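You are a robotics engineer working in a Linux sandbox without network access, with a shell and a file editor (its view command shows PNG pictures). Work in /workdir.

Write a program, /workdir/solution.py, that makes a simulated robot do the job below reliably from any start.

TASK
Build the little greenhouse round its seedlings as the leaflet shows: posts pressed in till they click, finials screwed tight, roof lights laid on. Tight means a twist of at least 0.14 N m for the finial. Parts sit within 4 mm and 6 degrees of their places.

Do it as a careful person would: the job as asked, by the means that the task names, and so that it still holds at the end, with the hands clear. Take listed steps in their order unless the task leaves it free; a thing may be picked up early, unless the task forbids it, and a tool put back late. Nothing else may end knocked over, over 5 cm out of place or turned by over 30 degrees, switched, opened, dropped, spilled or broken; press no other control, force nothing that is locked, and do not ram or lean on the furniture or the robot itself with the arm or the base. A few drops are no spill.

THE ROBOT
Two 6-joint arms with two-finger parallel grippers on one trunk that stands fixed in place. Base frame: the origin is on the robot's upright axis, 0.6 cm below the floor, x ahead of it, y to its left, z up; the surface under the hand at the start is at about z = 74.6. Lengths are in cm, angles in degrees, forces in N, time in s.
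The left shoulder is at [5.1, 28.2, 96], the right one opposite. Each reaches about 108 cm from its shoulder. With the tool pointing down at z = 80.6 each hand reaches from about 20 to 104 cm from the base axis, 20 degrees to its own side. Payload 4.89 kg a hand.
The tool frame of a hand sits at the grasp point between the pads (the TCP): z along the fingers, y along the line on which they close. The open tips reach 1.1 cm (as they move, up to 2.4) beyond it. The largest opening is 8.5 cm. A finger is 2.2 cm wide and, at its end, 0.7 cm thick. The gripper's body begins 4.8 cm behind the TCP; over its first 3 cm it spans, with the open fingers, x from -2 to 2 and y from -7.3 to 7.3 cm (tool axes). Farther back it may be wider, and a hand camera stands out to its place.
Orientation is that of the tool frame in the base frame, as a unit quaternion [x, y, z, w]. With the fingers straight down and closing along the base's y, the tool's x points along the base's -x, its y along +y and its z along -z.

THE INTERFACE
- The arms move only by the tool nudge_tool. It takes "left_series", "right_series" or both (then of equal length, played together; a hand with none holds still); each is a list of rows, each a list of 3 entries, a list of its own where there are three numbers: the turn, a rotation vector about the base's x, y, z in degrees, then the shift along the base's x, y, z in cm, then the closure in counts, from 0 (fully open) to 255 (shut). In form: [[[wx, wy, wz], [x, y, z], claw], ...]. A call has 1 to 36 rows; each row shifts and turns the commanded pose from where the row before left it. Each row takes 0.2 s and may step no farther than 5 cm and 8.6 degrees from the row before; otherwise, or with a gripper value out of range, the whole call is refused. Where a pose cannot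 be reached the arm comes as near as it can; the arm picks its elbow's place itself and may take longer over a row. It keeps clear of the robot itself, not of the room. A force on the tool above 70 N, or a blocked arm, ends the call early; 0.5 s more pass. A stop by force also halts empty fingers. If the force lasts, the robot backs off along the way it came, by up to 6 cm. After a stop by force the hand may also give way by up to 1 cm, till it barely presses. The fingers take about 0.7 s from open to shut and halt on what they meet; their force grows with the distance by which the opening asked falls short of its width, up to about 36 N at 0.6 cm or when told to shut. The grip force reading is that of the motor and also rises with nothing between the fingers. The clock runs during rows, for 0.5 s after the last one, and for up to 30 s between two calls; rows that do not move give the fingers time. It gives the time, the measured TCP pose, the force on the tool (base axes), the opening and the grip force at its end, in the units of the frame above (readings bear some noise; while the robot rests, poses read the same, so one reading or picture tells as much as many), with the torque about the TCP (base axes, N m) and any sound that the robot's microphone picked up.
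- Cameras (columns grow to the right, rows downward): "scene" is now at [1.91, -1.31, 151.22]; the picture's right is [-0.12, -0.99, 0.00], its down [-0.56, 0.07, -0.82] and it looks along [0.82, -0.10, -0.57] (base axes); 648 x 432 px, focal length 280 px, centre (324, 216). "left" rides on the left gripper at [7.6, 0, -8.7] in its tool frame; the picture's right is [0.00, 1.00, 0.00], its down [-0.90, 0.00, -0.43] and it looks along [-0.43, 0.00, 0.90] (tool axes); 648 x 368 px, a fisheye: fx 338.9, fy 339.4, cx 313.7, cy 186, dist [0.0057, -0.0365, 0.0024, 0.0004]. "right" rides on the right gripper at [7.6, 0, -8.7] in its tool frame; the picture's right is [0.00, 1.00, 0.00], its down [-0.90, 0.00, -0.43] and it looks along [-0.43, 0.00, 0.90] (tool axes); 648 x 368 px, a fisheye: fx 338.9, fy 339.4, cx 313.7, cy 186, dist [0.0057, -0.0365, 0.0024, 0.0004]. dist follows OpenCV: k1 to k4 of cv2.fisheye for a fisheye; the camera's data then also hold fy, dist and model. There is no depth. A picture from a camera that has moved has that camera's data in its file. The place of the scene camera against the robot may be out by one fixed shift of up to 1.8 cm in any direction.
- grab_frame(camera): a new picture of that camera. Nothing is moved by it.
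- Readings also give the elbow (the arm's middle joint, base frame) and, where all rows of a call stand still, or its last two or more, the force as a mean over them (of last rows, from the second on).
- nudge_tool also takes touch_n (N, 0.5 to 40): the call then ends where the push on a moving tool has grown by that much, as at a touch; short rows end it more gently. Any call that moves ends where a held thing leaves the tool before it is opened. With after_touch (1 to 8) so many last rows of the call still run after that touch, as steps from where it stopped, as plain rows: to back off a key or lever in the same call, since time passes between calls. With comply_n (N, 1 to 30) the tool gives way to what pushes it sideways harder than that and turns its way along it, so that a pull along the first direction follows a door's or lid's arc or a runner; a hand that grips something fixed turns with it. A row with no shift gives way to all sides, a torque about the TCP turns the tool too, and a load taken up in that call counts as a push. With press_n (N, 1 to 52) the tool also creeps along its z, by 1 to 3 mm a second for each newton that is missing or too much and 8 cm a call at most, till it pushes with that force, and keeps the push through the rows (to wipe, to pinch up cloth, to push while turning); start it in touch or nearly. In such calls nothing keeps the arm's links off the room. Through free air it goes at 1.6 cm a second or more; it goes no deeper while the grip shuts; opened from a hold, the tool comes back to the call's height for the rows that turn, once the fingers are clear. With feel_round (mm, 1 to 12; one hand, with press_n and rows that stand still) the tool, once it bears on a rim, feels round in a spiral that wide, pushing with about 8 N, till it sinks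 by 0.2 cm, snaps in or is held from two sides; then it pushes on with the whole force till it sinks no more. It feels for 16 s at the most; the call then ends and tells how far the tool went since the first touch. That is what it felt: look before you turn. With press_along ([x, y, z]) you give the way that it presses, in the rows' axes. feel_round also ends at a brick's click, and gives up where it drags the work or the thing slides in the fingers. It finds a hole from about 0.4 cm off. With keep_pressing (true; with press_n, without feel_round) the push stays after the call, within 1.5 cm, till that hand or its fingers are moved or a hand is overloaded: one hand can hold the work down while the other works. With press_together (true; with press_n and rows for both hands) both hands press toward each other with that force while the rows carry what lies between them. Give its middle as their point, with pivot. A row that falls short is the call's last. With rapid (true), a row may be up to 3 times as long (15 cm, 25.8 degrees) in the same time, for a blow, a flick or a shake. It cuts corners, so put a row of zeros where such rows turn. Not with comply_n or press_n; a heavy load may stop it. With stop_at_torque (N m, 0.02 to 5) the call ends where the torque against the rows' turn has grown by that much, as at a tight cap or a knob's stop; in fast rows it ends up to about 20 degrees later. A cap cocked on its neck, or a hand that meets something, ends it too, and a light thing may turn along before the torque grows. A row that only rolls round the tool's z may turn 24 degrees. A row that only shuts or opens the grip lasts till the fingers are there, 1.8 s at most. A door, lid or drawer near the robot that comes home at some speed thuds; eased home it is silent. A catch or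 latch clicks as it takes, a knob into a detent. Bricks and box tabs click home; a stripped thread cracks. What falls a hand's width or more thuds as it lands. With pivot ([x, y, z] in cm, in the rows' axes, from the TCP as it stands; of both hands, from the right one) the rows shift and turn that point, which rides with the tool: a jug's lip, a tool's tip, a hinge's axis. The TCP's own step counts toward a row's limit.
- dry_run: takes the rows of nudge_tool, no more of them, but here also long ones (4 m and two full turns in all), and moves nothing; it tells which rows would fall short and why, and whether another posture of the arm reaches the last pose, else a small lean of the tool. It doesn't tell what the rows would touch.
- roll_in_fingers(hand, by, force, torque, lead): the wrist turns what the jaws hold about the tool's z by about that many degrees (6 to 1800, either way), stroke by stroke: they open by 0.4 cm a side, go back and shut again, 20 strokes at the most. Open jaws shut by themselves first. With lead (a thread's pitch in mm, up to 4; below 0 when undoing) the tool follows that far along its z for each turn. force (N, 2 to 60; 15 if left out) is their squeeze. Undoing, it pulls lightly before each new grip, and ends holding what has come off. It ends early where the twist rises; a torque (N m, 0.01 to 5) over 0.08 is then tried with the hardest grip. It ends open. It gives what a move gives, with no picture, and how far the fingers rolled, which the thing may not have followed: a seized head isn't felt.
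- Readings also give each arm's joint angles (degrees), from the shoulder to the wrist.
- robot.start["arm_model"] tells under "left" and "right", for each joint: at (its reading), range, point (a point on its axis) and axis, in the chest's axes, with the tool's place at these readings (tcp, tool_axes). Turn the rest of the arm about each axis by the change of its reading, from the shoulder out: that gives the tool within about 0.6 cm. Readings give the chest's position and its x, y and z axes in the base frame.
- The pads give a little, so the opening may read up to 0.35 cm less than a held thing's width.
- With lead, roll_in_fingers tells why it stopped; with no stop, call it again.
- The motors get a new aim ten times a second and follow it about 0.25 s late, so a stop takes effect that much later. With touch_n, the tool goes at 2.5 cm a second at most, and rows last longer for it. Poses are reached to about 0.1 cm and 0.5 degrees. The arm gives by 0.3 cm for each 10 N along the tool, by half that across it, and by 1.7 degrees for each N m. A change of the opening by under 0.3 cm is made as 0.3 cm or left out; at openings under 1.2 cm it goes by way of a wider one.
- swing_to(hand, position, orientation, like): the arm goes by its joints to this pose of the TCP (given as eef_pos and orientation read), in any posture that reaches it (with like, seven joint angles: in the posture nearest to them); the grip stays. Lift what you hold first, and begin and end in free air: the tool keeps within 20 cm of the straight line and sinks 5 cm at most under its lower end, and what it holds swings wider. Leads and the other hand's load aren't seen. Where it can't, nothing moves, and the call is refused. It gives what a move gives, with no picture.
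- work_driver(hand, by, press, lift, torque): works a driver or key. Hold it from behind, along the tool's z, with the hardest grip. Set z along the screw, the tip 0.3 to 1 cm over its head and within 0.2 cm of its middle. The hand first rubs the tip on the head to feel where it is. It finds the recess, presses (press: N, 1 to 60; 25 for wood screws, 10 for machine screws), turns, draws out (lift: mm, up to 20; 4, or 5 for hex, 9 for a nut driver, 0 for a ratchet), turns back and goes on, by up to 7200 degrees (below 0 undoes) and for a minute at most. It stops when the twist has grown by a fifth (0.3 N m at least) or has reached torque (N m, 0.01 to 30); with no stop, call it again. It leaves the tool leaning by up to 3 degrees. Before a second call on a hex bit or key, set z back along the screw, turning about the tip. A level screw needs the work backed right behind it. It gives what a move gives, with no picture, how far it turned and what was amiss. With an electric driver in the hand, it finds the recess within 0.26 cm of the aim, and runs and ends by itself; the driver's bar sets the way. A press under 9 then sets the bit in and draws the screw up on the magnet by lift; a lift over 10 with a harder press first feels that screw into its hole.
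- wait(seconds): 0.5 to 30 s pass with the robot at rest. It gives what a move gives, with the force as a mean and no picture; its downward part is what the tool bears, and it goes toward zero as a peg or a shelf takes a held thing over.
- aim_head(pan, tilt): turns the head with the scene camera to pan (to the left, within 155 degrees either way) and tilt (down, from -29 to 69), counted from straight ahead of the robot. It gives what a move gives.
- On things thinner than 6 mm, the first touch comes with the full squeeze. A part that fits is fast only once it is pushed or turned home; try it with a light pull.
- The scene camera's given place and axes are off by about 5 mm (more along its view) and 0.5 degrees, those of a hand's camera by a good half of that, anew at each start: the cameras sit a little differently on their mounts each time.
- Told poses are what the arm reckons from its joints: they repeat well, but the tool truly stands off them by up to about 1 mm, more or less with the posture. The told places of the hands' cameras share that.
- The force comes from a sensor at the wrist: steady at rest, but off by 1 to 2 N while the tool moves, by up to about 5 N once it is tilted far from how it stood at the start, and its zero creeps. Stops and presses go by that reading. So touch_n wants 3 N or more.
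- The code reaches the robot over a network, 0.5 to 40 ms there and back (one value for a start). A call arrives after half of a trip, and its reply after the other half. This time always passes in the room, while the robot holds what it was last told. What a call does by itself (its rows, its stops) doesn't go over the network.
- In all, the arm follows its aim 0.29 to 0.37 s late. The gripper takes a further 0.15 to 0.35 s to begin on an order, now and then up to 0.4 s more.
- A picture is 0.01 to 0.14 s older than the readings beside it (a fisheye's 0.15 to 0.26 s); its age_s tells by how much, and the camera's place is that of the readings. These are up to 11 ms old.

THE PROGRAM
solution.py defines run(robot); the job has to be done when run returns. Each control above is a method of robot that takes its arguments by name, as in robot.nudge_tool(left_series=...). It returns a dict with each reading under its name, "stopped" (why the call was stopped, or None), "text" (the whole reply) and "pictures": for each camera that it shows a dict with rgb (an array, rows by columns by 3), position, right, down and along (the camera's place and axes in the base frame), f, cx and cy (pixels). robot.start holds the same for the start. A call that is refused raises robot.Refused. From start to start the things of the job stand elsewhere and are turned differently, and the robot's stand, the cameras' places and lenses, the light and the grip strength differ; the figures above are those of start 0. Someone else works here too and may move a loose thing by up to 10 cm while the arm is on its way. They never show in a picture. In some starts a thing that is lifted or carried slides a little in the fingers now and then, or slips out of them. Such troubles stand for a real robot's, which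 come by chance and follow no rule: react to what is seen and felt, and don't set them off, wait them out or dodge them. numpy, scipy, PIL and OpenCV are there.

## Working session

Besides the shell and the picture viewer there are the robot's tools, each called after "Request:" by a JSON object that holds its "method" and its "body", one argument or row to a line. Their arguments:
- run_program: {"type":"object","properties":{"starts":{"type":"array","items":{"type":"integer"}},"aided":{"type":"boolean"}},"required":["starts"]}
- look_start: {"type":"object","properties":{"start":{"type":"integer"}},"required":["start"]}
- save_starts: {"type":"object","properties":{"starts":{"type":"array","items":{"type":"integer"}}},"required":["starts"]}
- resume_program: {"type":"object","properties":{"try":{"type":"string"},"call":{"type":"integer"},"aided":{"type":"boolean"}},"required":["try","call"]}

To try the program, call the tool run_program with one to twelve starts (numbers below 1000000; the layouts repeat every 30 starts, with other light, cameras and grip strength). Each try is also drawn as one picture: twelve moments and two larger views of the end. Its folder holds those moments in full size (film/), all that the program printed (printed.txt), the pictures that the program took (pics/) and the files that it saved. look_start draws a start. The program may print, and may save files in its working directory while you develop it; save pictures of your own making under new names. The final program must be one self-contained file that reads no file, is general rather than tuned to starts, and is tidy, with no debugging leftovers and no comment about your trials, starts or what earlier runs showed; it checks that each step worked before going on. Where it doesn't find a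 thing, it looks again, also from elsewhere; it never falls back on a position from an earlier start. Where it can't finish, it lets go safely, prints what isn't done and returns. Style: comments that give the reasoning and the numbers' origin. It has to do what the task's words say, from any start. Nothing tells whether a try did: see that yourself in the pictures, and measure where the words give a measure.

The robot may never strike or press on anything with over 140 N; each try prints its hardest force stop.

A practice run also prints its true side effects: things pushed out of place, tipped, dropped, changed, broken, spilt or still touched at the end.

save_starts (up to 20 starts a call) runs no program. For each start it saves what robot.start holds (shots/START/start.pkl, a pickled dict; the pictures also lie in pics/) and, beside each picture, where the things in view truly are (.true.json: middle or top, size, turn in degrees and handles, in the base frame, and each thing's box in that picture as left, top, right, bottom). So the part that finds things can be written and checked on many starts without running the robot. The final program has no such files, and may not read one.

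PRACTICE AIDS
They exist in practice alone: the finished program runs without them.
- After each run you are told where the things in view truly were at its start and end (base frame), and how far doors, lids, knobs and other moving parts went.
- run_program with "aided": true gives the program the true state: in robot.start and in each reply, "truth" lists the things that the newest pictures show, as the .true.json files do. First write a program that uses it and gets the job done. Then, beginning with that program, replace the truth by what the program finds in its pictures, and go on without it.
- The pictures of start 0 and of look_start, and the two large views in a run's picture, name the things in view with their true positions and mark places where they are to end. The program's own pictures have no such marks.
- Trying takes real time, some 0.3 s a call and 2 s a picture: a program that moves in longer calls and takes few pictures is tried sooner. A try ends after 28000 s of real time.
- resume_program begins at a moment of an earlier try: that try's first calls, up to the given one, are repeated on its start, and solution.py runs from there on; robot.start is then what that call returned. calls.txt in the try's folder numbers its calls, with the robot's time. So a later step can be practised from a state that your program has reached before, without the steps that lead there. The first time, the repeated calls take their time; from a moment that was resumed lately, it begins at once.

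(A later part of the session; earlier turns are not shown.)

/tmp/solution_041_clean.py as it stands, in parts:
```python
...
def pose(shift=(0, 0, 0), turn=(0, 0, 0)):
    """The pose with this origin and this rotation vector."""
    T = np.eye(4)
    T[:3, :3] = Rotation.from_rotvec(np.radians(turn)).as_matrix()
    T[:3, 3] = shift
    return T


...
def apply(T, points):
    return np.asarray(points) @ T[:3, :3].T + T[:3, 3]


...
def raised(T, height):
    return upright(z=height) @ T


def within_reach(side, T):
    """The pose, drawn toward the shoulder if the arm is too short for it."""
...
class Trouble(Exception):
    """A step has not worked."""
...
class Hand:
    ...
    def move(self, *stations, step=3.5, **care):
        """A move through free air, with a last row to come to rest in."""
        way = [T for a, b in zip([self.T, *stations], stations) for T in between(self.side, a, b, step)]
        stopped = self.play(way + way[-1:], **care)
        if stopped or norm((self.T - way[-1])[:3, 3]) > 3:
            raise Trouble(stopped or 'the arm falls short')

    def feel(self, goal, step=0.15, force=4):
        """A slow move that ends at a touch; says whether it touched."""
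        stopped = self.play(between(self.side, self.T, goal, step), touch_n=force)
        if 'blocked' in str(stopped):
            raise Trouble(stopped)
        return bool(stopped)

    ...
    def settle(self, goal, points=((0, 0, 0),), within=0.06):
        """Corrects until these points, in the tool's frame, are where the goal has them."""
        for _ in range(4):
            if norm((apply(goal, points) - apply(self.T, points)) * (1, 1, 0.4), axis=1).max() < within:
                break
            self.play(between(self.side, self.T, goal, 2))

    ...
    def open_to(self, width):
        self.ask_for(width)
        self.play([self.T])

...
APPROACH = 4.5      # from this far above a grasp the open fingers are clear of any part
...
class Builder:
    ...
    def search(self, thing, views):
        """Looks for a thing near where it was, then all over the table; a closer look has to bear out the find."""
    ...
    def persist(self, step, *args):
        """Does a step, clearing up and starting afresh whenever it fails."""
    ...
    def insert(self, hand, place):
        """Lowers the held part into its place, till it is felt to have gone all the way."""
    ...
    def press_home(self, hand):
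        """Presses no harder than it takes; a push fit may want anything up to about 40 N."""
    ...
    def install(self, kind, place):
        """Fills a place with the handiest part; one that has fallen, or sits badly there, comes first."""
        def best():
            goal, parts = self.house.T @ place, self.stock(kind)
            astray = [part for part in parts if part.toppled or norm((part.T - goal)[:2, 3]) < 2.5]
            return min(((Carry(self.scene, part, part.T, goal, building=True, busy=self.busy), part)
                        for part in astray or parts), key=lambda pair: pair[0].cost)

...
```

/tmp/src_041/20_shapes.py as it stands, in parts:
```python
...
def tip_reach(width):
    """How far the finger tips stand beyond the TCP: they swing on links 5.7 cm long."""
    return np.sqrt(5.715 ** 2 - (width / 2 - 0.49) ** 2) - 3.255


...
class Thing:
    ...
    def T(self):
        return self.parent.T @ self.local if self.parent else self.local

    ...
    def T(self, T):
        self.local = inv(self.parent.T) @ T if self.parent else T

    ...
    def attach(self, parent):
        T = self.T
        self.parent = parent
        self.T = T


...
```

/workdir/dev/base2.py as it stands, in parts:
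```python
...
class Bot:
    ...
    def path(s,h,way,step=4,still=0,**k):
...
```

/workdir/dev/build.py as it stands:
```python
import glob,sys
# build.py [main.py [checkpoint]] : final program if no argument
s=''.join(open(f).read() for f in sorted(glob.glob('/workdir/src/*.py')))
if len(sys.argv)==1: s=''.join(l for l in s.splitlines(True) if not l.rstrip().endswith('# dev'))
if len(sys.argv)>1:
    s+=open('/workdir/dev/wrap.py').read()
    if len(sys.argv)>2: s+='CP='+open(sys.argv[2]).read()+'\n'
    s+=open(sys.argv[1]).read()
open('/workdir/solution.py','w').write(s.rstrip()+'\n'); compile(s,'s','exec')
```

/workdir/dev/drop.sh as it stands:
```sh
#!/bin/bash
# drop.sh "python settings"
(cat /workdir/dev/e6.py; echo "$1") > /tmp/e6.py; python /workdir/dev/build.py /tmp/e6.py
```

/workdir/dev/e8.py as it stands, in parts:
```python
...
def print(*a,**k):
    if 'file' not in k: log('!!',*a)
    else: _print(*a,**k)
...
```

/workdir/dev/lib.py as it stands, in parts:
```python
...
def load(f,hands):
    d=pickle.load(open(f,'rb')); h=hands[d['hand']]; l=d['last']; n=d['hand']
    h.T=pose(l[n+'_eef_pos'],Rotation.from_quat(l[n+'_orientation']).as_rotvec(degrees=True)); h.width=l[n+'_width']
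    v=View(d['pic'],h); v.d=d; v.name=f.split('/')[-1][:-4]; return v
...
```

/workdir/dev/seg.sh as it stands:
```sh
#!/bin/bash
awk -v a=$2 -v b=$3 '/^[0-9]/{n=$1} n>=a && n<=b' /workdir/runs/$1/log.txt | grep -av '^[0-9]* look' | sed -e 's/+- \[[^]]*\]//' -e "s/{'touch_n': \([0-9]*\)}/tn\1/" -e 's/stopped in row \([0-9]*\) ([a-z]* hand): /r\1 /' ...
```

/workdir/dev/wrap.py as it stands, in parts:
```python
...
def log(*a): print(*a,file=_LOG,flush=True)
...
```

```bash
cd /workdir && bash dev/seg.sh 044_start731 286 322 150 | grep -v " fit "; echo ......; bash dev/seg.sh 044_start731 440 492 150 | grep -v "fit.*plinth"
```

```text
286 l 27 [0.02 0.04 -3.96] 255 tn4 p [73.04 13.21 86.88] F [0.4 0.6 1.1] w 1.8 r23 TOUCH
gauge post -0.09646671282135055
287 l 2 [0.14 0.68 0.6 ] 255 p [73.16 13.91 87.52] F [0.0 0.4 -0.8] w 1.8
289 l 1 [0.1 -0.05 -0.24] 255 p [73.26 13.83 87.2] F [0.2 0.5 -0.5] w 1.8
290 l 1 [0. 0.03 0.08] 255 p [73.27 13.88 87.3] F [0.2 0.3 -0.6] w 1.8
291 l 7 [-0.01 -0.02 -1.02] 255 tn4 p [73.25 13.87 86.23] F [0.0 0.4 -0.3] w 1.8
292 l 7 [0.01 -0.01 -1.05] 255 tn4 p [73.24 13.87 85.8] F [0.7 0.1 0.7] w 1.8 r6 TOUCH
height 0.11782604819416065
height 0.11782604819416065
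293 l 14 [0. 0. -3.5] 255 tn22 p [73.42 13.86 83.09] F [0.1 -0.1 15.9] w 1.8
294 l 6 [0. 0. 4.5] 255 p [73.33 13.87 86.8] F [0.1 0.3 -0.5] w 1.8
!! the post does not click; trying again
295 wait r 0 {'seconds': 0.5} p [38.03 -31.92 105.94] F [0.5 0.2 -0.2] w 8.52
>> put_down [77.67 32.14 75.65]|-179 post rack[77.75 29.68 73.95]
296 l 9 [4.37 18.29 1.2 ] 255 tn15 p [77.65 32.17 87.97] F [0.3 0.5 0.1] w 1.8
297 l 1 [0.05 -0.02 -0.49] 255 p [77.76 32.17 87.48] F [-0.1 0.7 -0.1] w 1.8
298 l 4 [-0.06 -0.02 -2. ] 255 tn4 p [77.66 32.18 85.51] F [0.2 0.3 0.1] w 1.8
299 l 7 [0.04 -0.03 -1.03] 255 tn4 p [77.73 32.16 84.42] F [0.1 0.2 -0.5] w 1.8
>> let_go post rack[77.75 29.68 73.95]
300 l 1 [0. 0. 0.] 171 p [77.73 32.16 84.42] F [0.1 0.5 -0.1] w 2.84
301 l 4 [0. 0. 4.5] 171 p [77.76 32.16 88.94] F [0.3 0.3 -0.7] w 2.84
>> install post [9.8 6.3 2.4]|0
>> grasp post[77.67 32.14 75.65] left tilt 10 cost 0.8
302 l 5 [-0.29 0.02 4.31] 159 p [77.43 32.17 93.29] F [0.2 0.9 -0.9] w 3.25
304 l 3 [0.14 0.07 -3.54] 159 p [77.56 32.18 89.71] F [0.0 1.0 -0.4] w 3.2
306 l 2 [-0.15 0.01 0.03] 159 p [77.45 32.16 89.71] F [0.0 0.6 -0.3] w 3.2
307 l 12 [-0.04 0.02 -4.47] 159 tn4 p [77.47 32.22 85.25] F [0.3 0.8 -0.1] w 3.2
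308 l 1 [0. 0. 0.] 255 p [77.46 32.22 85.25] F [0.3 0.6 0.1] w 1.8
309 l 5 [0.11 -0.06 4.5 ] 255 p [77.56 32.18 89.8] F [0.3 1.0 -0.9] w 1.8
>> insert [9.8 6.3 2.4]|90
310 l 9 [-4.47 -18.27 0.35] 255 p [73.04 13.81 90.16] F [0.5 1.7 -0.6] w 1.8
312 l 2 [-0.13 -0.6 -0.23] 255 p [72.88 13.26 89.89] F [0.4 1.2 -0.6] w 1.8
313 l 27 [0.03 -0.05 -3.96] 255 tn4 p [72.89 13.24 87.05] F [0.3 0.7 0.6] w 1.8 r22 TOUCH
gauge post -0.07953830394602046
314 l 2 [0.15 0.64 0.6 ] 255 p [73.09 13.89 87.67] F [0.2 0.7 -0.9] w 1.8
316 l 1 [0.11 -0.03 -0.22] 255 p [73.22 13.89 87.46] F [-0.2 0.6 -1.0] w 1.8
317 l 1 [-0.02 -0.03 -0.01] 255 p [73.22 13.89 87.45] F [0.1 0.9 -0.7] w 1.8
318 l 7 [-0.02 -0.03 -1. ] 255 tn4 p [73.21 13.8 86.46] F [0.9 0.8 -0.1] w 1.8
319 l 8 [-0.01 0.06 -1.11] 255 tn4 p [73.19 13.87 85.98] F [0.8 0.7 0.8] w 1.8 r6 TOUCH
height 0.12622438646300793
height 0.12622438646300793
320 l 14 [0. 0. -3.5] 255 tn22 p [73.26 13.83 83.31] F [1.7 2.0 15.1] w 1.8 heard: snap
>> let_go plinth[77.57 3.05 73.95]
321 l 1 [0. 0. 0.] 171 p [73.26 13.84 83.31] F [0.2 0.5 0.0] w 2.84
322 l 4 [0. 0. 4.5] 171 p [73.16 13.85 87.01] F [0.1 0.9 -1.2] w 2.84
## checkpoint 322 place_rack
>> slide pane rack[91.27 27.56 73.95] short pane[84.56 28.3 74.55] [92.27 26.56 73.95]|-66
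>> grasp short pane[84.56 28.3 74.55] left tilt 0 cost 1.2
......
440 l 1 [-0.08 -0.01 0.03] 201 p [84.94 25.99 84.09] F [-0.1 0.5 -0.5] w 1.8
441 l 1 [0. 0. 0.] 255 p [84.93 25.99 84.08] F [0.0 0.4 -0.6] w 0.41
442 l 5 [-0.57 0.11 4.53] 255 p [84.37 26.09 88.67] F [-0.1 0.8 -1.6] w 0.41
>> insert [9.8 0. 2.4]|90
443 l 17 [-6.86 -13.05 10.47] 255 p [77.52 13.05 99.14] F [0.4 1.1 -0.9] w 0.41
pivot 3.3999999999999346 False
 fit 444 short pane held [0. -0.02 0. -0.3 -0. -0. ] 0.86
445 l 2 [-1. -0.56 -0.2 ] 255 p [76.52 12.52 98.93] F [0.3 1.0 -0.7] w 0.41
446 l 27 [0. -0.03 -3.99] 255 tn4 p [76.45 12.53 97.0] F [0.2 1.0 -0.7] w 0.41 r16 TOUCH
gauge short pane 0.8640445242183153
447 l 2 [0.37 0.6 0.61] 255 p [76.89 13.07 97.67] F [-0.1 0.2 -0.9] w 0.41
pivot -3.80000000000004 False
 fit 448 short pane held [0. -0.03 -0. -0.27 0. -0. ] 0.89
449 l 1 [0.04 0.05 -0.27] 255 p [76.94 13.16 97.37] F [0.1 0.2 -0.3] w 0.41
450 l 1 [-0.01 -0.04 0.03] 255 p [76.89 13.06 97.46] F [0.4 0.6 -1.0] w 0.41
451 l 1 [0.04 0.06 -0.06] 255 p [76.98 13.19 97.34] F [-0.7 0.1 -0.9] w 0.41
452 l 1 [-0.05 -0.07 0.06] 255 p [76.94 13.04 97.42] F [-0.3 0.7 -0.9] w 0.41
453 l 6 [-0.01 0.08 -0.82] 255 tn4 p [76.85 13.12 96.8] F [-0.6 0.6 0.8] w 0.41 r6 TOUCH
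454 l 2 [-0.19 0.05 -0.2 ] 255 p [76.74 13.14 96.68] F [-1.7 1.2 2.0] w 0.41
455 l 6 [0.64 -0.11 -0.41] 255 tn4 p [76.85 13.14 96.66] F [-0.7 0.3 -0.2] w 0.41 r4 TOUCH
456 l 7 [0.63 -0.13 -0.69] 255 tn4 p [76.86 13.15 96.55] F [-0.4 0.7 -0.7] w 0.41 r3 TOUCH
457 l 9 [0.62 -0.14 -1.18] 255 tn4 p [76.95 13.13 96.53] F [-0.3 0.4 -0.3] w 0.41 r4 TOUCH
height 9.800122254596317
458 l 4 [0.6 -0.13 3.47] 255 p [77.43 13.03 99.96] F [0.0 0.4 -1.3] w 0.41
pivot -13.100000000000007 True
 fit 459 short pane held [0. -0.01 -0. 0.03 -0. -0. ] 0.31
 fit 459 short pane held [0. -0.02 -0. 0.23 -0. 0. ] 0.30
460 l 3 [-0.62 -0.63 -0.2 ] 255 p [76.77 12.4 99.72] F [0.1 0.4 -0.4] w 0.41
461 l 27 [0.04 0. -3.96] 255 tn4 p [76.82 12.38 95.69] F [-0.1 0.3 -0.3] w 0.41
462 l 3 [0.28 0.66 1.87] 255 p [77.11 13.05 97.55] F [-0.1 0.2 -0.9] w 0.41
pivot -12.600000000000009 False
 fit 463 short pane held [0. 0. -0. -0. 0. 0.] 0.49
 fit 463 short pane held [0. -0. 0. -0.03 0. 0. ] 0.48
464 l 1 [0.03 0.04 -0.19] 255 p [77.11 13.04 97.4] F [-0.1 0.2 -0.7] w 0.41
465 l 6 [0.03 0.05 -0.84] 255 tn4 p [77.06 13.14 96.87] F [-0.3 0.3 -0.6] w 0.41 r6 TOUCH
height 10.304840474956322
466 l 4 [0.69 -0.17 3.09] 255 p [77.76 12.97 100.0] F [0.2 -0.5 -1.3] w 0.41
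pivot -13.100000000000007 True
 fit 467 short pane held [0. 0.04 -0. 0.01 -0. -0. ] 0.69
 fit 467 short pane held [0. 0.04 0. 0.19 0. -0. ] 0.64
468 l 2 [-0.9 -0.58 -0.24] 255 p [76.87 12.37 99.75] F [0.2 0.2 -0.5] w 0.41
469 l 27 [-0.01 0.02 -3.99] 255 tn4 p [76.87 12.38 95.8] F [-1.9 0.7 1.7] w 0.41
470 l 3 [0.29 0.65 1.76] 255 p [77.15 13.05 97.44] F [-0.5 0.1 -1.1] w 0.41
pivot -13.000000000000007 True
 fit 471 short pane held [-0. 0.03 0. 0. 0. 0. ] 0.51
 fit 471 short pane held [0. 0.03 0. 0.1 0. -0. ] 0.52
472 l 1 [-0.02 -0. -0.08] 255 p [77.16 13.05 97.43] F [-0.2 0.1 -0.9] w 0.41
473 l 1 [-0.03 -0. -0.07] 255 p [77.17 13.06 97.33] F [-0.2 0.0 -0.9] w 0.41
474 l 6 [-0.04 -0.01 -0.77] 255 tn4 p [77.09 13.06 96.53] F [-0.3 0.2 -0.1] w 0.41
475 l 2 [-0.23 0.04 0.03] 255 p [76.86 13.06 96.52] F [0.6 0.3 -0.4] w 0.41
476 l 6 [0.72 -0.1 -0.31] 255 tn4 p [77.22 13.01 96.46] F [-0.4 0.0 -0.5] w 0.41 r6 TOUCH
477 l 5 [0.46 -0.07 -0.55] 255 tn4 p [77.26 13.01 96.42] F [-0.2 0.2 -0.9] w 0.41 r3 TOUCH
478 l 8 [0.42 -0.07 -1.11] 255 tn4 p [77.22 13.02 96.37] F [-0.7 0.4 -0.1] w 0.41 r4 TOUCH
height 9.666387478684413
479 l 4 [0.52 -0.09 3.59] 255 p [77.72 12.93 99.94] F [-0.1 0.5 -1.2] w 0.41
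!! the short pane does not go in; trying again
480 wait r 0 {'seconds': 0.5} p [38.03 -31.92 105.94] F [-0.3 0.6 -0.7] w 8.52
>> put_down [84.64 28.18 74.55]|-95 pane rack[91.35 27.52 73.95]
481 l 18 [7.31 13.32 -12.06] 255 tn15 p [85.16 26.33 88.7] F [0.3 0.3 0.0] w 0.41 r18 TOUCH
!! r18 the force on the tool changed by as much as was asked; the commanded pose now lies on the row's line as far along as the tool got; trying again
482 wait r 0 {'seconds': 0.5} p [38.03 -31.92 105.94] F [-0.1 0.8 -0.6] w 8.52
>> put_down [84.64 28.18 74.55]|-95 pane rack[91.35 27.52 73.95]
483 l 4 [-0.12 -0.07 -0.82] 255 tn15 p [85.06 26.21 87.86] F [-0.1 0.6 -0.8] w 0.41
484 l 1 [-0.02 0.04 -0.48] 255 p [85.04 26.32 87.37] F [-0.2 0.1 -0.8] w 0.41
485 l 4 [0. -0.07 -1.99] 255 tn4 p [85.08 26.34 87.08] F [0.5 0.0 0.0] w 0.41 r3 TOUCH
486 l 2 [0. 0. 0.] 255 {'press_n': 8 'feel_round': 3 'press_along': [0 0 -1]} p [84.93 26.54 86.85] F [0.5 1.8 6.6] w 0.41 the left tool went since th
487 l 2 [0. 0. 0.5] 255 p [84.94 26.43 86.99] F [0.4 0.2 -1.6] w 0.41
488 l 14 [0. 0. -2.8] 255 tn6 p [84.97 26.49 86.84] F [0.8 0.8 -0.5] w 0.41 r4 TOUCH
>> let_go pane rack[91.35 27.52 73.95]
489 l 1 [0. 0. 0.] 213 p [84.96 26.49 86.84] F [-0.2 0.1 -0.8] w 1.39
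490 l 4 [0. 0. 4.5] 213 p [84.94 26.47 91.29] F [0.1 0.4 -1.4] w 1.39
>> install short pane [9.8 0. 2.4]|90
>> grasp short pane[84.64 28.18 74.55] left tilt 10 cost 1.9
491 l 7 [0.43 -0.84 0.82] 201 p [85.36 25.58 92.18] F [-0.3 1.0 -0.4] w 1.8
 fit 492 short pane [-0.46 0.29 0. -0.31 -0.27 0.25] 0.79
```

```bash
cd /workdir && cat > dev/t56.py <<'E'
import glob,re,collections
rows=collections.defaultdict(list)
for f in sorted(glob.glob('/workdir/runs/0[2-9]*/log.txt')):
    for l in open(f):
        m=re.search(r"touch_n': (22|32|40)\}.*F \[[^,]*,[^,]*, ([-\d.]+)\]",l)
        if m: rows[f.split('/')[-2]].append((int(m[1]),float(m[2]),'TOUCH' in l,'snap' in l))
n=len(rows); slid={k:v for k,v in rows.items() if any(not t for _,_,t,_ in v)}; nos={k:v for k,v in rows.items() if any(not s for *_,s in v)}
print(n,'tries;',len(slid),'with sliding;',len(nos),'with a press without snap')
for k,v in {**slid,**nos}.items(): print(k,' '.join(f"{a}:{b:.0f}{'T' if t else 's'}{'+' if s else '-'}" for a,b,t,s in v))
E
python dev/t56.py | head -70
```

```text
148 tries; 58 with sliding; 2 with a press without snap
020_start121 22:-5T+ 22:15s+ 22:-4T+
020_start124 22:16s+ 22:17s+ 22:15s+ 22:16s+
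020_start126 22:15s+ 22:15s+ 22:16s+ 22:15s+
020_start127 22:1T+ 22:15s+ 22:15s+
021_start121 22:-4T+ 22:16s+ 22:16s+ 22:-4T+
021_start134 22:16s+ 22:16s+
021_start139 22:22s+ 22:18s+ 22:16s+ 22:16s+
022_start121 22:-4T+ 22:-4T+ 22:18s+ 22:16s+
022_start134 22:19s+ 22:16s+ 22:16s+ 22:-4T+
022_start139 22:-4T+ 22:-3T+ 22:17s+ 22:16s+
023_start154 22:18s+ 22:16s+ 22:18s+ 22:16s+
023_start163 22:16s+ 22:2T+ 22:0T+ 22:-6T+
023_start169 22:0T+ 22:-5T+ 22:17s+ 22:18s+
024_start196 22:13s+ 22:15s+ 22:-6T+ 22:15s+
025_start197 22:-7T+ 22:16s+ 22:-3T+ 22:-4T+
025_start199 22:16s+ 22:16s+ 22:16s+ 22:20s+
026_start210 22:19s+ 22:-3T+ 22:15s+ 22:15s+
026_start215 22:-6T+ 22:-5T+ 22:16s+ 22:-5T+
026_start217 22:-5T+ 22:16s+
026_start218 22:-4T+ 22:17s+
026_start224 22:-4T+ 22:16s+ 22:16s+ 22:-5T+
026_start226 22:-6T+ 22:15s+ 22:15s+ 22:15s+
026_start228 22:15s+ 22:16s+ 22:16s+ 22:16s+
027_start210 22:18s+ 22:16s+ 22:16s+ 22:15s+
027_start217 22:-5T+ 22:-0T+ 22:17s+ 22:16s+
027_start242 22:-0T+ 22:-5T+ 22:14s+ 22:-5T+
027_start252 22:1T+ 22:1T- 32:3T- 40:6T- 22:19s+
027_start255 22:16s+ 22:16s+ 22:17s+ 22:17s+
028_start252 22:-6T+ 22:15s+ 22:15s+ 22:15s+
028_start271 22:-6T+ 22:22s+ 22:15s+ 22:14s+
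028_start274 22:16s+ 22:16s+ 22:15s+ 22:16s+
028_start278 22:-0T+ 22:15s+ 22:17s+ 22:-6T+
028_start283 22:17s+ 22:2T+ 22:-5T+ 22:-6T+
028_start285 22:14s+ 22:15s+ 22:-5T+ 22:16s+
028_start288 22:-1T+ 22:17s+ 22:-5T+ 22:-5T+
029_start271 22:22s+ 22:16s+ 22:15s+ 22:16s+
030_start274 22:15s+ 22:16s+ 22:14s+ 22:16s+
031_start252 22:-5T+ 22:15s+ 22:15s+
031_start283 22:17s+ 22:18s+ 22:17s+ 22:-6T+
031_start303 22:15s+ 22:16s+ 22:15s+ 22:15s+
031_start306 22:16s+ 22:3T+ 22:-5T+
031_start307 22:18s+ 22:16s+ 22:16s+ 22:16s+
031_start309 22:15s+ 22:17s+ 22:16s+ 22:18s+
031_start310 22:-3T+ 22:17s+ 22:17s+ 22:2T+
031_start319 22:-2T+ 22:-6T+ 22:-6T+ 22:17s+
037_start332 22:-6T+ 22:16s+ 22:17s+ 22:-6T+
037_start334 22:18s+ 22:16s+ 22:15s+ 22:-6T+
037_start335 22:-5T+ 22:-3T+ 22:15s+ 22:17s+
037_start338 22:17s+ 22:16s+ 22:-5T+
037_start399 22:-5T+ 22:18s+ 22:17s+ 22:17s+
037_start600001 22:11s+ 22:14s+ 22:-6T+ 22:-6T+
038_start341 22:-6T+ 22:21s+ 22:14s+ 22:-6T+
038_start347 22:17s+ 22:16s+ 22:16s+ 22:16s+
041_start383 22:16s+ 22:16s+
041_start384 22:-5T+ 22:16s+ 22:16s+
041_start385 22:16s+ 22:15s+ 22:-6T+ 22:16s+
041_start386 22:-5T+ 22:2T+ 22:20s+ 22:-5T+
044_start731 22:15s+ 22:17s+ 22:16s+ 22:16s- 22:15s+
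```

```bash
cd /workdir && cat > /tmp/ed.py <<'E'
import sys; sys.path.insert(0,'dev'); from sub import sub
sub('70','''        """Presses no harder than it takes; a push fit may want anything up to about 40 N."""
        for force in (22, 32, 40):
            if 'snap' not in hand.sounds and not hand.feel(raised(hand.T, -3.5), 0.25, force):
                break       # it gives way in the fingers
        if 'snap' not in hand.sounds:
            hand.move(within_reach(hand.side, raised(hand.T, APPROACH)), step=1)
            raise Trouble('the post does not click')
''','''        """Presses no harder than it takes; a push fit may want anything up to about 40 N. If the post gives
        way in the fingers, they pinch its pin instead, so that their tips come to bear on its top."""
        lower_edge = np.clip(-3 * hand.T[2, 0], -0.8, 0.8), 0, tip_reach(0.6)   # of the tips, if the hand leans
        on_pin = pose(apply(hand.load.T, (0, 0, 10.3)) - apply(hand.T, lower_edge)) @ hand.T
        for next_hold in (on_pin, hand.T):
            for force in (22, 32, 40):
                firm = hand.feel(raised(hand.T, -3.5), 0.25, force)
                if 'snap' in hand.sounds:
                    return
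                if not firm:
                    break
            hand.open_to(2.8)
            hand.settle(within_reach(hand.side, next_hold))
            hand.open_to(0)
        hand.move(within_reach(hand.side, raised(hand.T, APPROACH)), step=1)
        raise Trouble('the post does not click')
''')
sub('70','''        if kind == 'post':
            self.press_home(hand)
''','''        if kind == 'post' and 'snap' not in hand.sounds:
            self.press_home(hand)
''')
sub('70','''    def install(self, kind, place):
        """Fills a place with the handiest part; one that has fallen, or sits badly there, comes first."""
''','''    def install(self, kind, place, *later):
        """Fills a place with the handiest part; one that has fallen, or sits badly there, comes first."""
''')
sub('70','''        carry, part = best()
        for _ in range(6):''','''        if 'pane' in kind:      # at every try, since a pane that has slipped back may lean out of reach
            self.persist(self.place_rack, kind, np.array([place, *later]))
        carry, part = best()
        for _ in range(6):''')
sub('70','''                if 'pane' in kind:
                    self.persist(self.place_rack, kind, np.array(places))
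                self.persist(self.install, kind, places[0])
''','''                self.persist(self.install, kind, *places)
''')
sub('70','''        thing.attach(None)
        if not self.search(thing, views):
            thing.attach(rack)
            raise Trouble(f'a {thing.kind} is not seen')
''','''        slot = thing.local
        thing.attach(None)
        found = self.search(thing, views)
        # A pane that has only slid along its slot still goes where the rack goes.
        if rack and norm((inv(rack.T) @ thing.T - slot)[1:3, 3]) < 0.5:
            thing.attach(rack)
        if not found:
            raise Trouble(f'a {thing.kind} is not seen')
''')
E
python /tmp/ed.py; grep -n "def attach" -B22 -A8 src/20_shapes.py; grep -n "'post':" -A4 src/20_shapes.py; cat dev/e6.py
```

```text
92-    def __init__(self, kind, T=None, parent=None, shape=None):
93-        self.kind, self.parent = kind, parent
94-        self.local = np.eye(4) if T is None else T
95-        self.shape = shape or SHAPES[kind]
96-        self.tried = []     # the arms and grasps that have been used on it
97-
98-    @property
99-    def T(self):
100-        return self.parent.T @ self.local if self.parent else self.local
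101-
102-    @T.setter
103-    def T(self, T):
104-        self.local = inv(self.parent.T) @ T if self.parent else T
105-
106-    @property
107-    def middle(self):
108-        return apply(self.T, self.shape.middle)
109-
110-    @property
111-    def toppled(self):
112-        return self.T[2, 2] < 0.7
113-
114:    def attach(self, parent):
115-        T = self.T
116-        self.parent = parent
117-        self.T = T
118-
119-
120-def cast(things, origin, rays):
121-    """The distance and paint of the first thing on each ray."""
122-    depth, paint = np.full(len(rays), np.inf), np.full(len(rays), PAINTS.index('other'))
37:    'post': Shape(box('green', 0.5, 0.5, (0, 10)), box('wood', 0.6, 0.6, (-1.2, 0)),
38-                  *[box('green', (0.27 * i, 0.9 * i), (0.27 * j, 0.9 * j), (0, 10)) for i in BOTH for j in BOTH],
39-                  lathe('wood', [(0.3, 10), (0.3, 10.8)], sides=10)),
40-    'long pane': pane_shape(9.25),
41-    'short pane': pane_shape(5.75),
# drop test: parts are let fall on purpose, then have to be found and fitted
_run=run; _print=print
def print(*a,**k):
    if 'file' not in k: log('!!',*a)
    else: _print(*a,**k)
_R=None; _ARM=[None]; _done={}
_pers=Builder.persist
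def _p(self,step,*a):
    checkpoint(self,step.__name__)
    try: return _pers(self,step,*a)
    except GivenUp:
        if not a or not isinstance(a[0],str) or a[0] not in SKIP: raise
        h=self.hands[self.busy]
        if h.load: raise
        bad=[t for t in self.stock(a[0]) if t in _done]; bad=([t for t in bad if t is self.lost] or [t for t in bad if t.toppled] or bad)[:1]
        log('!! SKIPPED',a[0],len(bad)); self.lost=None
        for t in bad: t.kind='junk '+t.kind
Builder.persist=_p
_pick=Builder.pick_up
def _pk2(self,part,carry):
    hand=_pick(self,part,carry)
    if part not in _done and _R.random()<DROPS.get(part.kind,0):
        _done[part]=1; _ARM[0]=hand
        if _R.random()<LOW: _drop(hand,[raised(hand.T,-.5)]*3,1)
    return hand
Builder.pick_up=_pk2
def _drop(hand,way,k):
    _ARM[0]=None; way=way[:k+2]; c=int(255*(1-(hand.width+1.2)/8.5))
    rows=[[turn_of(b@inv(a)).tolist(),(b-a)[:3,3].tolist(),255 if i<k else c] for i,(a,b) in enumerate(zip([hand.T,*way],way))]
    hand.order('nudge_tool',**{hand.name+'_series':rows}); log('!! DROPPED',hand.load.kind,'from',hand.load.T[:3,3])
    hand.order('nudge_tool',**{hand.name+'_series':[[[0,0,0],[0,0,2],c]]*2+[[[0,0,0],[0,0,0],255]]})
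    raise Trouble('slipped out')
_mv=Hand.move
def _mv2(self,*st,step=3.5,**k):
    if _ARM[0] is self:
        way=[T for a,b in zip([self.T,*st],st) for T in between(self.side,a,b,step)]
        _drop(self,way+way[-1:]*8,int(_R.integers(2,8)))
    return _mv(self,*st,step=step,**k)
Hand.move=_mv2
_fa=Builder.find_again
def _fa2(self,thing):
    try: _fa(self,thing)
    finally:
        N={'pot':'potted','post':'corner','beam':'ridge','plinth':'greenh'}.get(thing.kind,thing.kind)
        tr=[t for t in self.hands['left'].robot.truth or [] if t['name'].startswith(N)]
        t=min(tr,key=lambda t:norm(thing.middle-t['centre']),default=None)
        log('!! FOUND',thing.kind,thing.middle-(0,0,self.scene.level),'tilt %.0f'%np.degrees(np.arccos(thing.T[2,2]*.999999)),*(('err',thing.middle-t['centre'],'true',t['tilt']) if t else ()))
Builder.find_again=_fa2
def run(robot):
    global _R
    _R=np.random.default_rng(int(1e4*abs(np.sum(robot.start['left_eef_pos'])))+SEED)
    _run(Spy(robot))
_bi=Builder.__init__
def _b(self,robot):
    _bi(self,robot); self.to_do={k:v for k,v in self.to_do.items() if k in SKIP or not ONLY}
Builder.__init__=_b
```

```bash
cd /workdir && bash dev/drop.sh "SEED=7; LOW=0; DROPS={'post':.25}; SKIP=('post',); ONLY=True
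_ph=Builder.press_home; _N=[0]
def _ph2(self,hand):
    _N[0]+=1; weak=[2 if _N[0]==2 else 1]; log('!! PRESS tilt %.0f'%np.degrees(np.arcsin(hand.T[2,0])),'weak',weak)
    def feel(goal,step=.15,force=4):
        if force==22 and weak[0]:
            weak[0]-=1; Hand.feel(hand,goal,.15,3); return False
        return Hand.feel(hand,goal,step,force)
    hand.feel=feel
    try: _ph(self,hand)
    finally: del hand.feel
Builder.press_home=_ph2" && tail -5 solution.py
```

```text
        return Hand.feel(hand,goal,step,force)
    hand.feel=feel
    try: _ph(self,hand)
    finally: del hand.feel
Builder.press_home=_ph2
```

Request:
{"method": "run_program", "body": {
  "starts": [731,733,386,383],
  "aided": true
}}

```text
start 731: the program ran to its end; ended at 992 s after 573 calls; force stops 0; side effects: none; picture: runs/045_start731/film.png
truly, at the start (base frame, cm): greenhouse plinth middle [92.7, -2.6, 75.2], turned 93.0 degrees; potted seedling middle [68.9, -24.7, 77.1], turned -177.0 degrees; potted seedling middle [76.9, 3.7, 77.1], turned 40.0 degrees; potted seedling middle [66.5, -31.4, 77.1], turned 180.0 degrees; potted seedling middle [77.8, -36.6, 77.1], turned -41.0 degrees; potted seedling middle [72.8, -17.6, 77.1], turned -118.0 degrees; long pane middle [98.0, 26.8, 79.5], turned -96.0 degrees; short pane middle [89.0, 27.8, 79.5], turned -96.0 degrees; long pane middle [93.5, 27.3, 79.5], turned -96.0 degrees; short pane middle [84.5, 28.3, 79.5], turned -96.0 degrees; gable middle [65.3, 30.9, 77.3], turned -12.0 degrees; roof light middle [86.2, -30.1, 75.4], turned -91.0 degrees; gable middle [71.9, 31.6, 77.3], turned -3.0 degrees; roof light middle [102.5, -28.2, 75.4], turned -102.0 degrees; ridge beam middle [68.3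, 9.2, 74.5], turned 102.0 degrees; corner post middle [77.5, 37.2, 80.6], turned -89.0 degrees
truly, at the end (base frame, cm): greenhouse plinth middle [66.3, 5.1, 75.2], turned 81.0 degrees; potted seedling middle [68.9, -24.7, 77.1], turned -177.0 degrees; potted seedling middle [89.8, 42.4, 77.1], turned 55.0 degrees; potted seedling middle [66.5, -31.4, 77.1], turned 180.0 degrees; potted seedling middle [77.8, -36.6, 77.1], turned -41.0 degrees; potted seedling middle [72.8, -17.6, 77.1], turned -118.0 degrees; long pane middle [98.0, 26.8, 79.5], turned -96.0 degrees; short pane middle [89.0, 27.8, 79.5], turned -96.0 degrees; long pane middle [93.5, 27.3, 79.5], turned -96.0 degrees; short pane middle [84.5, 28.3, 79.5], turned -96.0 degrees; gable middle [65.3, 30.9, 77.3], turned -12.0 degrees; roof light middle [86.2, -30.1, 75.4], turned -91.0 degrees; gable middle [71.9, 31.6, 77.3], turned -3.0 degrees; roof light middle [102.5, -28.2, 75.4], turned -102.0 degrees; ridge beam middle [75.4, -45.8, 74.5], turned 151.0 degrees; corner post middle [74.1, 13.7, 81.2], turned -99.0 degrees

start 733: the program ran to its end; ended at 446 s after 250 calls; force stops 0; side effects: none; picture: runs/045_start733/film.png
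truly, at the start (base frame, cm): greenhouse plinth middle [82.8, -14.2, 75.3], turned -4.0 degrees; potted seedling middle [80.6, -33.3, 77.2], turned 127.0 degrees; potted seedling middle [66.0, -35.6, 77.2], turned -40.0 degrees; potted seedling middle [69.8, -53.1, 77.2], turned -9.0 degrees; potted seedling middle [58.3, -38.0, 77.2], turned 12.0 degrees; potted seedling middle [66.1, -44.8, 77.2], turned 132.0 degrees; long pane middle [98.7, 11.9, 79.6], turned -91.0 degrees; short pane middle [89.7, 12.2, 79.6], turned -91.0 degrees; long pane middle [94.2, 12.0, 79.6], turned -91.0 degrees; short pane middle [85.2, 12.3, 79.6], turned -91.0 degrees; gable middle [73.0, 13.9, 77.3], turned 171.0 degrees; roof light middle [77.8, -48.9, 75.5], turned 83.0 degrees; gable middle [87.1, 28.0, 77.3], turned 94.0 degrees; roof light middle [95.0, -49.7, 75.5], turned 27.0 degrees; ridge beam middle [61.4, -13.5, 74.6], turned -100.0 degrees; corner post middle [78.4, 15.7, 80.7], turned -95.0 degrees
truly, at the end (base frame, cm): greenhouse plinth middle [78.9, -16.0, 75.3], turned -18.0 degrees; potted seedling middle [80.6, -33.3, 77.2], turned 127.0 degrees; potted seedling middle [66.0, -35.6, 77.2], turned -40.0 degrees; potted seedling middle [69.8, -53.1, 77.2], turned -9.0 degrees; potted seedling middle [58.3, -38.0, 77.2], turned 12.0 degrees; potted seedling middle [66.1, -44.8, 77.2], turned 132.0 degrees; long pane middle [98.7, 11.9, 79.6], turned -91.0 degrees; short pane middle [89.7, 12.2, 79.6], turned -91.0 degrees; long pane middle [94.2, 12.0, 79.6], turned -91.0 degrees; short pane middle [85.2, 12.3, 79.6], turned -91.0 degrees; gable middle [73.0, 13.9, 77.3], turned 171.0 degrees; roof light middle [77.8, -48.9, 75.5], turned 83.0 degrees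; gable middle [87.1, 28.0, 77.3], turned 94.0 degrees; roof light middle [95.0, -49.7, 75.5], turned 27.0 degrees; ridge beam middle [61.4, -13.5, 74.6], turned -100.0 degrees; corner post middle [71.4, -7.1, 81.3], turned -107.0 degrees

start 386: the program ran to its end; ended at 321 s after 194 calls; force stops 0; side effects: none; picture: runs/045_start386/film.png
truly, at the start (base frame, cm): greenhouse plinth middle [79.7, 5.3, 75.2], turned -89.0 degrees; potted seedling middle [99.1, 4.4, 77.1], turned 131.0 degrees; potted seedling middle [72.5, -39.6, 77.1], turned -131.0 degrees; potted seedling middle [85.7, -45.8, 77.1], turned -142.0 degrees; potted seedling middle [74.8, -23.0, 77.1], turned -128.0 degrees; potted seedling middle [63.7, -26.5, 77.1], turned -76.0 degrees; long pane middle [98.8, 29.4, 79.5], turned -94.0 degrees; short pane middle [89.9, 30.0, 79.5], turned -94.0 degrees; long pane middle [94.3, 29.7, 79.5], turned -94.0 degrees; short pane middle [85.4, 30.3, 79.5], turned -94.0 degrees; gable middle [64.3, 27.6, 77.2], turned -178.0 degrees; roof light middle [84.3, -26.4, 75.4], turned -93.0 degrees; gable middle [68.6, 27.4, 77.2], turned -1.0 degrees; roof light middle [95.9, -21.8, 75.4], turned -89.0 degrees; ridge beam middle [66.3, -8.3, 74.5], turned 80.0 degrees; corner post middle [75.9, 39.0, 80.6], turned -82.0 degrees
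truly, at the end (base frame, cm): greenhouse plinth middle [79.7, 5.3, 75.2], turned -89.0 degrees; potted seedling middle [99.1, 4.4, 77.1], turned 131.0 degrees; potted seedling middle [72.5, -39.6, 77.1], turned -131.0 degrees; potted seedling middle [85.7, -45.8, 77.1], turned -142.0 degrees; potted seedling middle [74.8, -23.0, 77.1], turned -128.0 degrees; potted seedling middle [63.7, -26.5, 77.1], turned -76.0 degrees; long pane middle [98.8, 29.4, 79.5], turned -94.0 degrees; short pane middle [89.9, 30.0, 79.5], turned -94.0 degrees; long pane middle [94.3, 29.7, 79.5], turned -94.0 degrees; short pane middle [85.4, 30.3, 79.5], turned -94.0 degrees; gable middle [64.3, 27.6, 77.2], turned -178.0 degrees; roof light middle [84.3, -26.4, 75.4], turned -93.0 degrees; gable middle [68.5, 27.4, 77.2], turned 0.0 degrees; roof light middle [95.9, -21.8, 75.4], turned -89.0 degrees; ridge beam middle [66.3, -8.3, 74.5], turned 80.0 degrees; corner post middle [73.6, -4.6, 81.2], turned -89.0 degrees

start 383: the program ran to its end; ended at 507 s after 265 calls; force stops 0; side effects: none; picture: runs/045_start383/film.png
truly, at the start (base frame, cm): greenhouse plinth middle [88.3, -4.7, 74.2], turned 173.0 degrees; potted seedling middle [87.3, -19.4, 76.1], turned 69.0 degrees; potted seedling middle [76.9, -41.9, 76.1], turned 160.0 degrees; potted seedling middle [68.1, -14.8, 76.1], turned 19.0 degrees; potted seedling middle [77.5, -31.5, 76.1], turned 60.0 degrees; potted seedling middle [65.9, -32.3, 76.1], turned 117.0 degrees; long pane middle [104.3, 22.9, 78.5], turned -97.0 degrees; short pane middle [95.4, 24.0, 78.5], turned -97.0 degrees; long pane middle [99.9, 23.5, 78.5], turned -97.0 degrees; short pane middle [90.9, 24.6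, 78.5], turned -97.0 degrees; gable middle [70.2, 25.6, 76.3], turned 175.0 degrees; roof light middle [87.5, -34.3, 74.4], turned -93.0 degrees; gable middle [74.5, 25.4, 76.3], turned 1.0 degrees; roof light middle [99.2, -46.6, 74.4], turned -112.0 degrees; ridge beam middle [78.1, 9.4, 73.5], turned 177.0 degrees; corner post middle [82.2, 35.7, 79.6], turned -92.0 degrees
truly, at the end (base frame, cm): greenhouse plinth middle [80.4, 1.1, 74.2], turned 99.0 degrees; potted seedling middle [87.3, -19.4, 76.1], turned 69.0 degrees; potted seedling middle [76.9, -41.9, 76.1], turned 160.0 degrees; potted seedling middle [68.1, -14.8, 76.1], turned 19.0 degrees; potted seedling middle [77.5, -31.5, 76.1], turned 60.0 degrees; potted seedling middle [65.9, -32.3, 76.1], turned 117.0 degrees; long pane middle [104.3, 22.9, 78.5], turned -97.0 degrees; short pane middle [95.4, 24.0, 78.5], turned -97.0 degrees; long pane middle [99.9, 23.5, 78.5], turned -97.0 degrees; short pane middle [90.9, 24.6, 78.5], turned -97.0 degrees; gable middle [70.2, 25.6, 76.3], turned 175.0 degrees; roof light middle [87.5, -34.3, 74.4], turned -93.0 degrees; gable middle [74.5, 25.4, 76.3], turned 1.0 degrees; roof light middle [99.2, -46.6, 74.4], turned -112.0 degrees; ridge beam middle [71.0, -50.8, 73.5], turned 118.0 degrees; corner post middle [88.1, -7.6, 80.2], turned -172.0 degrees
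```

```bash
cd /workdir && for s in 731 733 386 383; do echo == $s; grep -E "^!!|touch_n': (22|32|40)" runs/045_start$s/log.txt | sed -E "s/nudge . [0-9]+ \[[^]]*\] 255//; s/ t [0-9.]+//; s/ T \[[^]]*\]//; s/stopped: stopped in row//; s/'touch_n': //" | cut -c1-125; done
```

```text
== 731
!! the pot is not where it was; trying again
!! FOUND pot [71.75  7.51  3.05] tilt 0 err [ 0.05  0.01 -0.07] true 0
!! FOUND plinth [77.61  3.01  1.2 ] tilt 0 err [ 0.01  0.01 -0.01] true 0
!! DROPPED post from [80.63  0.42 80.48]
!! slipped out; trying again
!! FOUND post [87.8  -2.62  2.22] tilt 106 err [ 10.3  -39.82  -4.4 ] true 0
!! FOUND post [64.36 10.95  0.9 ] tilt 90 err [-13.14 -26.25  -5.72] true 0
!! PRESS tilt -51 weak [1]
!! the post has slipped out; trying again
!! FOUND post [82.   -7.82  7.17] tilt 0 err [  4.5  -45.02   0.56] true 0
!! PRESS tilt -0 weak [2]
!! the post does not click; trying again
!! PRESS tilt -11 weak [1]
243  {22} p [82.05, -7.8, 88.97] F [-1.0, -1.8, 1.0] w 0.59 heard: snap stopped in row 8 (right hand): TOUCH
!! DROPPED post from [79.47 31.47 92.13]
!! slipped out; trying again
!! FOUND post [81.11 39.84  1.51] tilt 83 err [ 0.01  0.04 -0.01] true 83
!! PRESS tilt -51 weak [1]
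!! the post has slipped out; trying again
!! FOUND post [85.67 11.48  7.25] tilt 0 err [-0.03  0.08 -0.06] true 0
!! PRESS tilt -11 weak [1]
!! the post has slipped out; trying again
!! FOUND post [85.72 11.4   7.23] tilt 0 err [ 0.02 -0.   -0.09] true 0
!! PRESS tilt -0 weak [1]
365  {22} p [85.74, 11.51, 88.7] F [-0.7, 0.5, 2.7] w 0.59 heard: snap stopped in row 9 (left hand): TOUCH
!! PRESS tilt 1 weak [1]
!! the post has slipped out; trying again
!! FOUND post [69.56 -5.4   7.12] tilt 0 err [-16.14 -16.8   -0.1 ] true 0
!! DROPPED post from [69.59 -5.3  80.58]
!! slipped out; trying again
!! FOUND post [66.56 -4.69  7.11] tilt 0 err [-16.44 -16.59  -0.1 ] true 0
!! the plinth is not where it was; trying again
!! FOUND plinth [72.54  3.95  1.2 ] tilt 0 err [ 0.04  0.05 -0.01] true 0
!! the post is not where it was; trying again
!! FOUND post [64.36 -4.38  7.1 ] tilt 0 err [-16.34 -16.58  -0.11] true 0
!! the plinth is not where it was; trying again
!! FOUND plinth [70.46  4.29  1.2 ] tilt 0 err [-0.04 -0.01 -0.01] true 0
!! the plinth is not where it was; trying again
!! FOUND plinth [68.25  4.86  1.2 ] tilt 0 err [-0.05 -0.04 -0.01] true 0
!! the plinth is not where it was; trying again
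!! FOUND plinth [66.3   5.03  1.2 ] tilt 0 err [ 0.   -0.07 -0.01] true 0
!! the post is not where it was; giving up
!! SKIPPED post 1
!! PRESS tilt -0 weak [1]
570  {22} p [61.59, 15.81, 88.72] F [-0.4, 0.4, -0.3] w 0.59 heard: snap stopped in row 8 (left hand): TOUCH
!! The greenhouse is built.
== 733
!! FOUND plinth [ 78.8  -16.09   1.2 ] tilt 0 err [-0.   -0.09 -0.09] true 0
!! PRESS tilt 1 weak [1]
65  {22} p [86.28, -24.99, 88.9] F [-1.8, 1.2, 3.9] w 0.61 heard: snap stopped in row 9 (right hand): TOUCH
!! PRESS tilt -9 weak [2]
!! the post does not click; trying again
!! PRESS tilt -10 weak [1]
127  {22} p [90.24, -12.98, 89.04] F [-0.6, 0.1, 3.4] w 0.61 heard: snap stopped in row 9 (right hand): TOUCH
!! DROPPED post from [ 68.9  -16.07  80.57]
!! slipped out; trying again
!! FOUND post [ 66.88 -22.95   2.42] tilt 109 err [-11.52 -38.65  -4.28] true 0
!! FOUND post [ 69.78 -29.24   0.9 ] tilt 90 err [ -8.62 -44.94  -5.79] true 0
!! FOUND post [ 92.8 -34.8   0.9] tilt 90 err [ 14.4  -50.5   -5.79] true 0
!! PRESS tilt -51 weak [1]
221  {22} p [66.31, -18.63, 88.79] F [-1.4, 0.4, 2.6] w 0.61 heard: snap stopped in row 7 (right hand): TOUCH
!! PRESS tilt -0 weak [1]
247  {22} p [71.38, -7.13, 88.92] F [-0.9, 1.8, 0.7] w 0.61 heard: snap stopped in row 8 (left hand): TOUCH
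!! The greenhouse is built.
== 386
!! PRESS tilt -11 weak [1]
44  {22} p [86.31, -4.41, 88.83] F [-1.8, 2.3, 0.9] w 0.59 heard: snap stopped in row 9 (left hand): TOUCH
!! PRESS tilt -0 weak [2]
!! the post does not click; trying again
!! DROPPED post from [68.45 33.94 83.08]
!! slipped out; trying again
!! FOUND post [66.99 43.03  0.9 ] tilt 90 err [-8.91  4.13 -5.81] true 0
!! PRESS tilt -51 weak [1]
137  {22} p [84.53, 15.19, 88.56] F [0.2, 1.0, 2.8] w 0.59 heard: snap stopped in row 9 (left hand): TOUCH
!! PRESS tilt -1 weak [1]
164  {22} p [73.49, -4.54, 88.69] F [0.4, 0.3, 1.3] w 0.59 heard: snap stopped in row 8 (left hand): TOUCH
!! PRESS tilt -10 weak [1]
191  {22} p [73.32, 15.05, 88.84] F [0.4, 0.5, 2.5] w 0.59 heard: snap stopped in row 8 (left hand): TOUCH
!! The greenhouse is built.
== 383
!! FOUND plinth [80.34  1.09  1.2 ] tilt 0 err [-0.06 -0.01 -0.04] true 0
!! PRESS tilt -20 weak [1]
94  {22} p [87.94, -7.64, 87.96] F [-0.3, 0.4, 3.6] w 0.59 heard: snap stopped in row 9 (left hand): TOUCH
!! PRESS tilt -0 weak [2]
!! the post does not click; trying again
!! DROPPED post from [77.9   2.19 79.33]
!! slipped out; trying again
!! FOUND post [74.97 -1.66  3.25] tilt 90 err [-13.13   5.94  -4.  ] true 0
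!! PRESS tilt -51 weak [1]
179  {22} p [74.38, -9.67, 87.74] F [0.2, 0.0, 0.0] w 0.59 heard: snap stopped in row 8 (right hand): TOUCH
!! PRESS tilt -0 weak [1]
210  {22} p [85.13, 11.77, 87.82] F [-2.1, 1.1, 4.0] w 0.59 heard: snap stopped in row 8 (left hand): TOUCH
!! DROPPED post from [72.7   9.9  79.59]
!! slipped out; trying again
!! FOUND post [72.08 16.13  3.65] tilt 88 err [-16.02  23.73  -3.6 ] true 0
!! PRESS tilt -50 weak [1]
262  {22} p [71.29, 9.72, 87.7] F [-1.3, 0.9, 2.4] w 0.59 heard: snap stopped in row 8 (left hand): TOUCH
!! The greenhouse is built.
```

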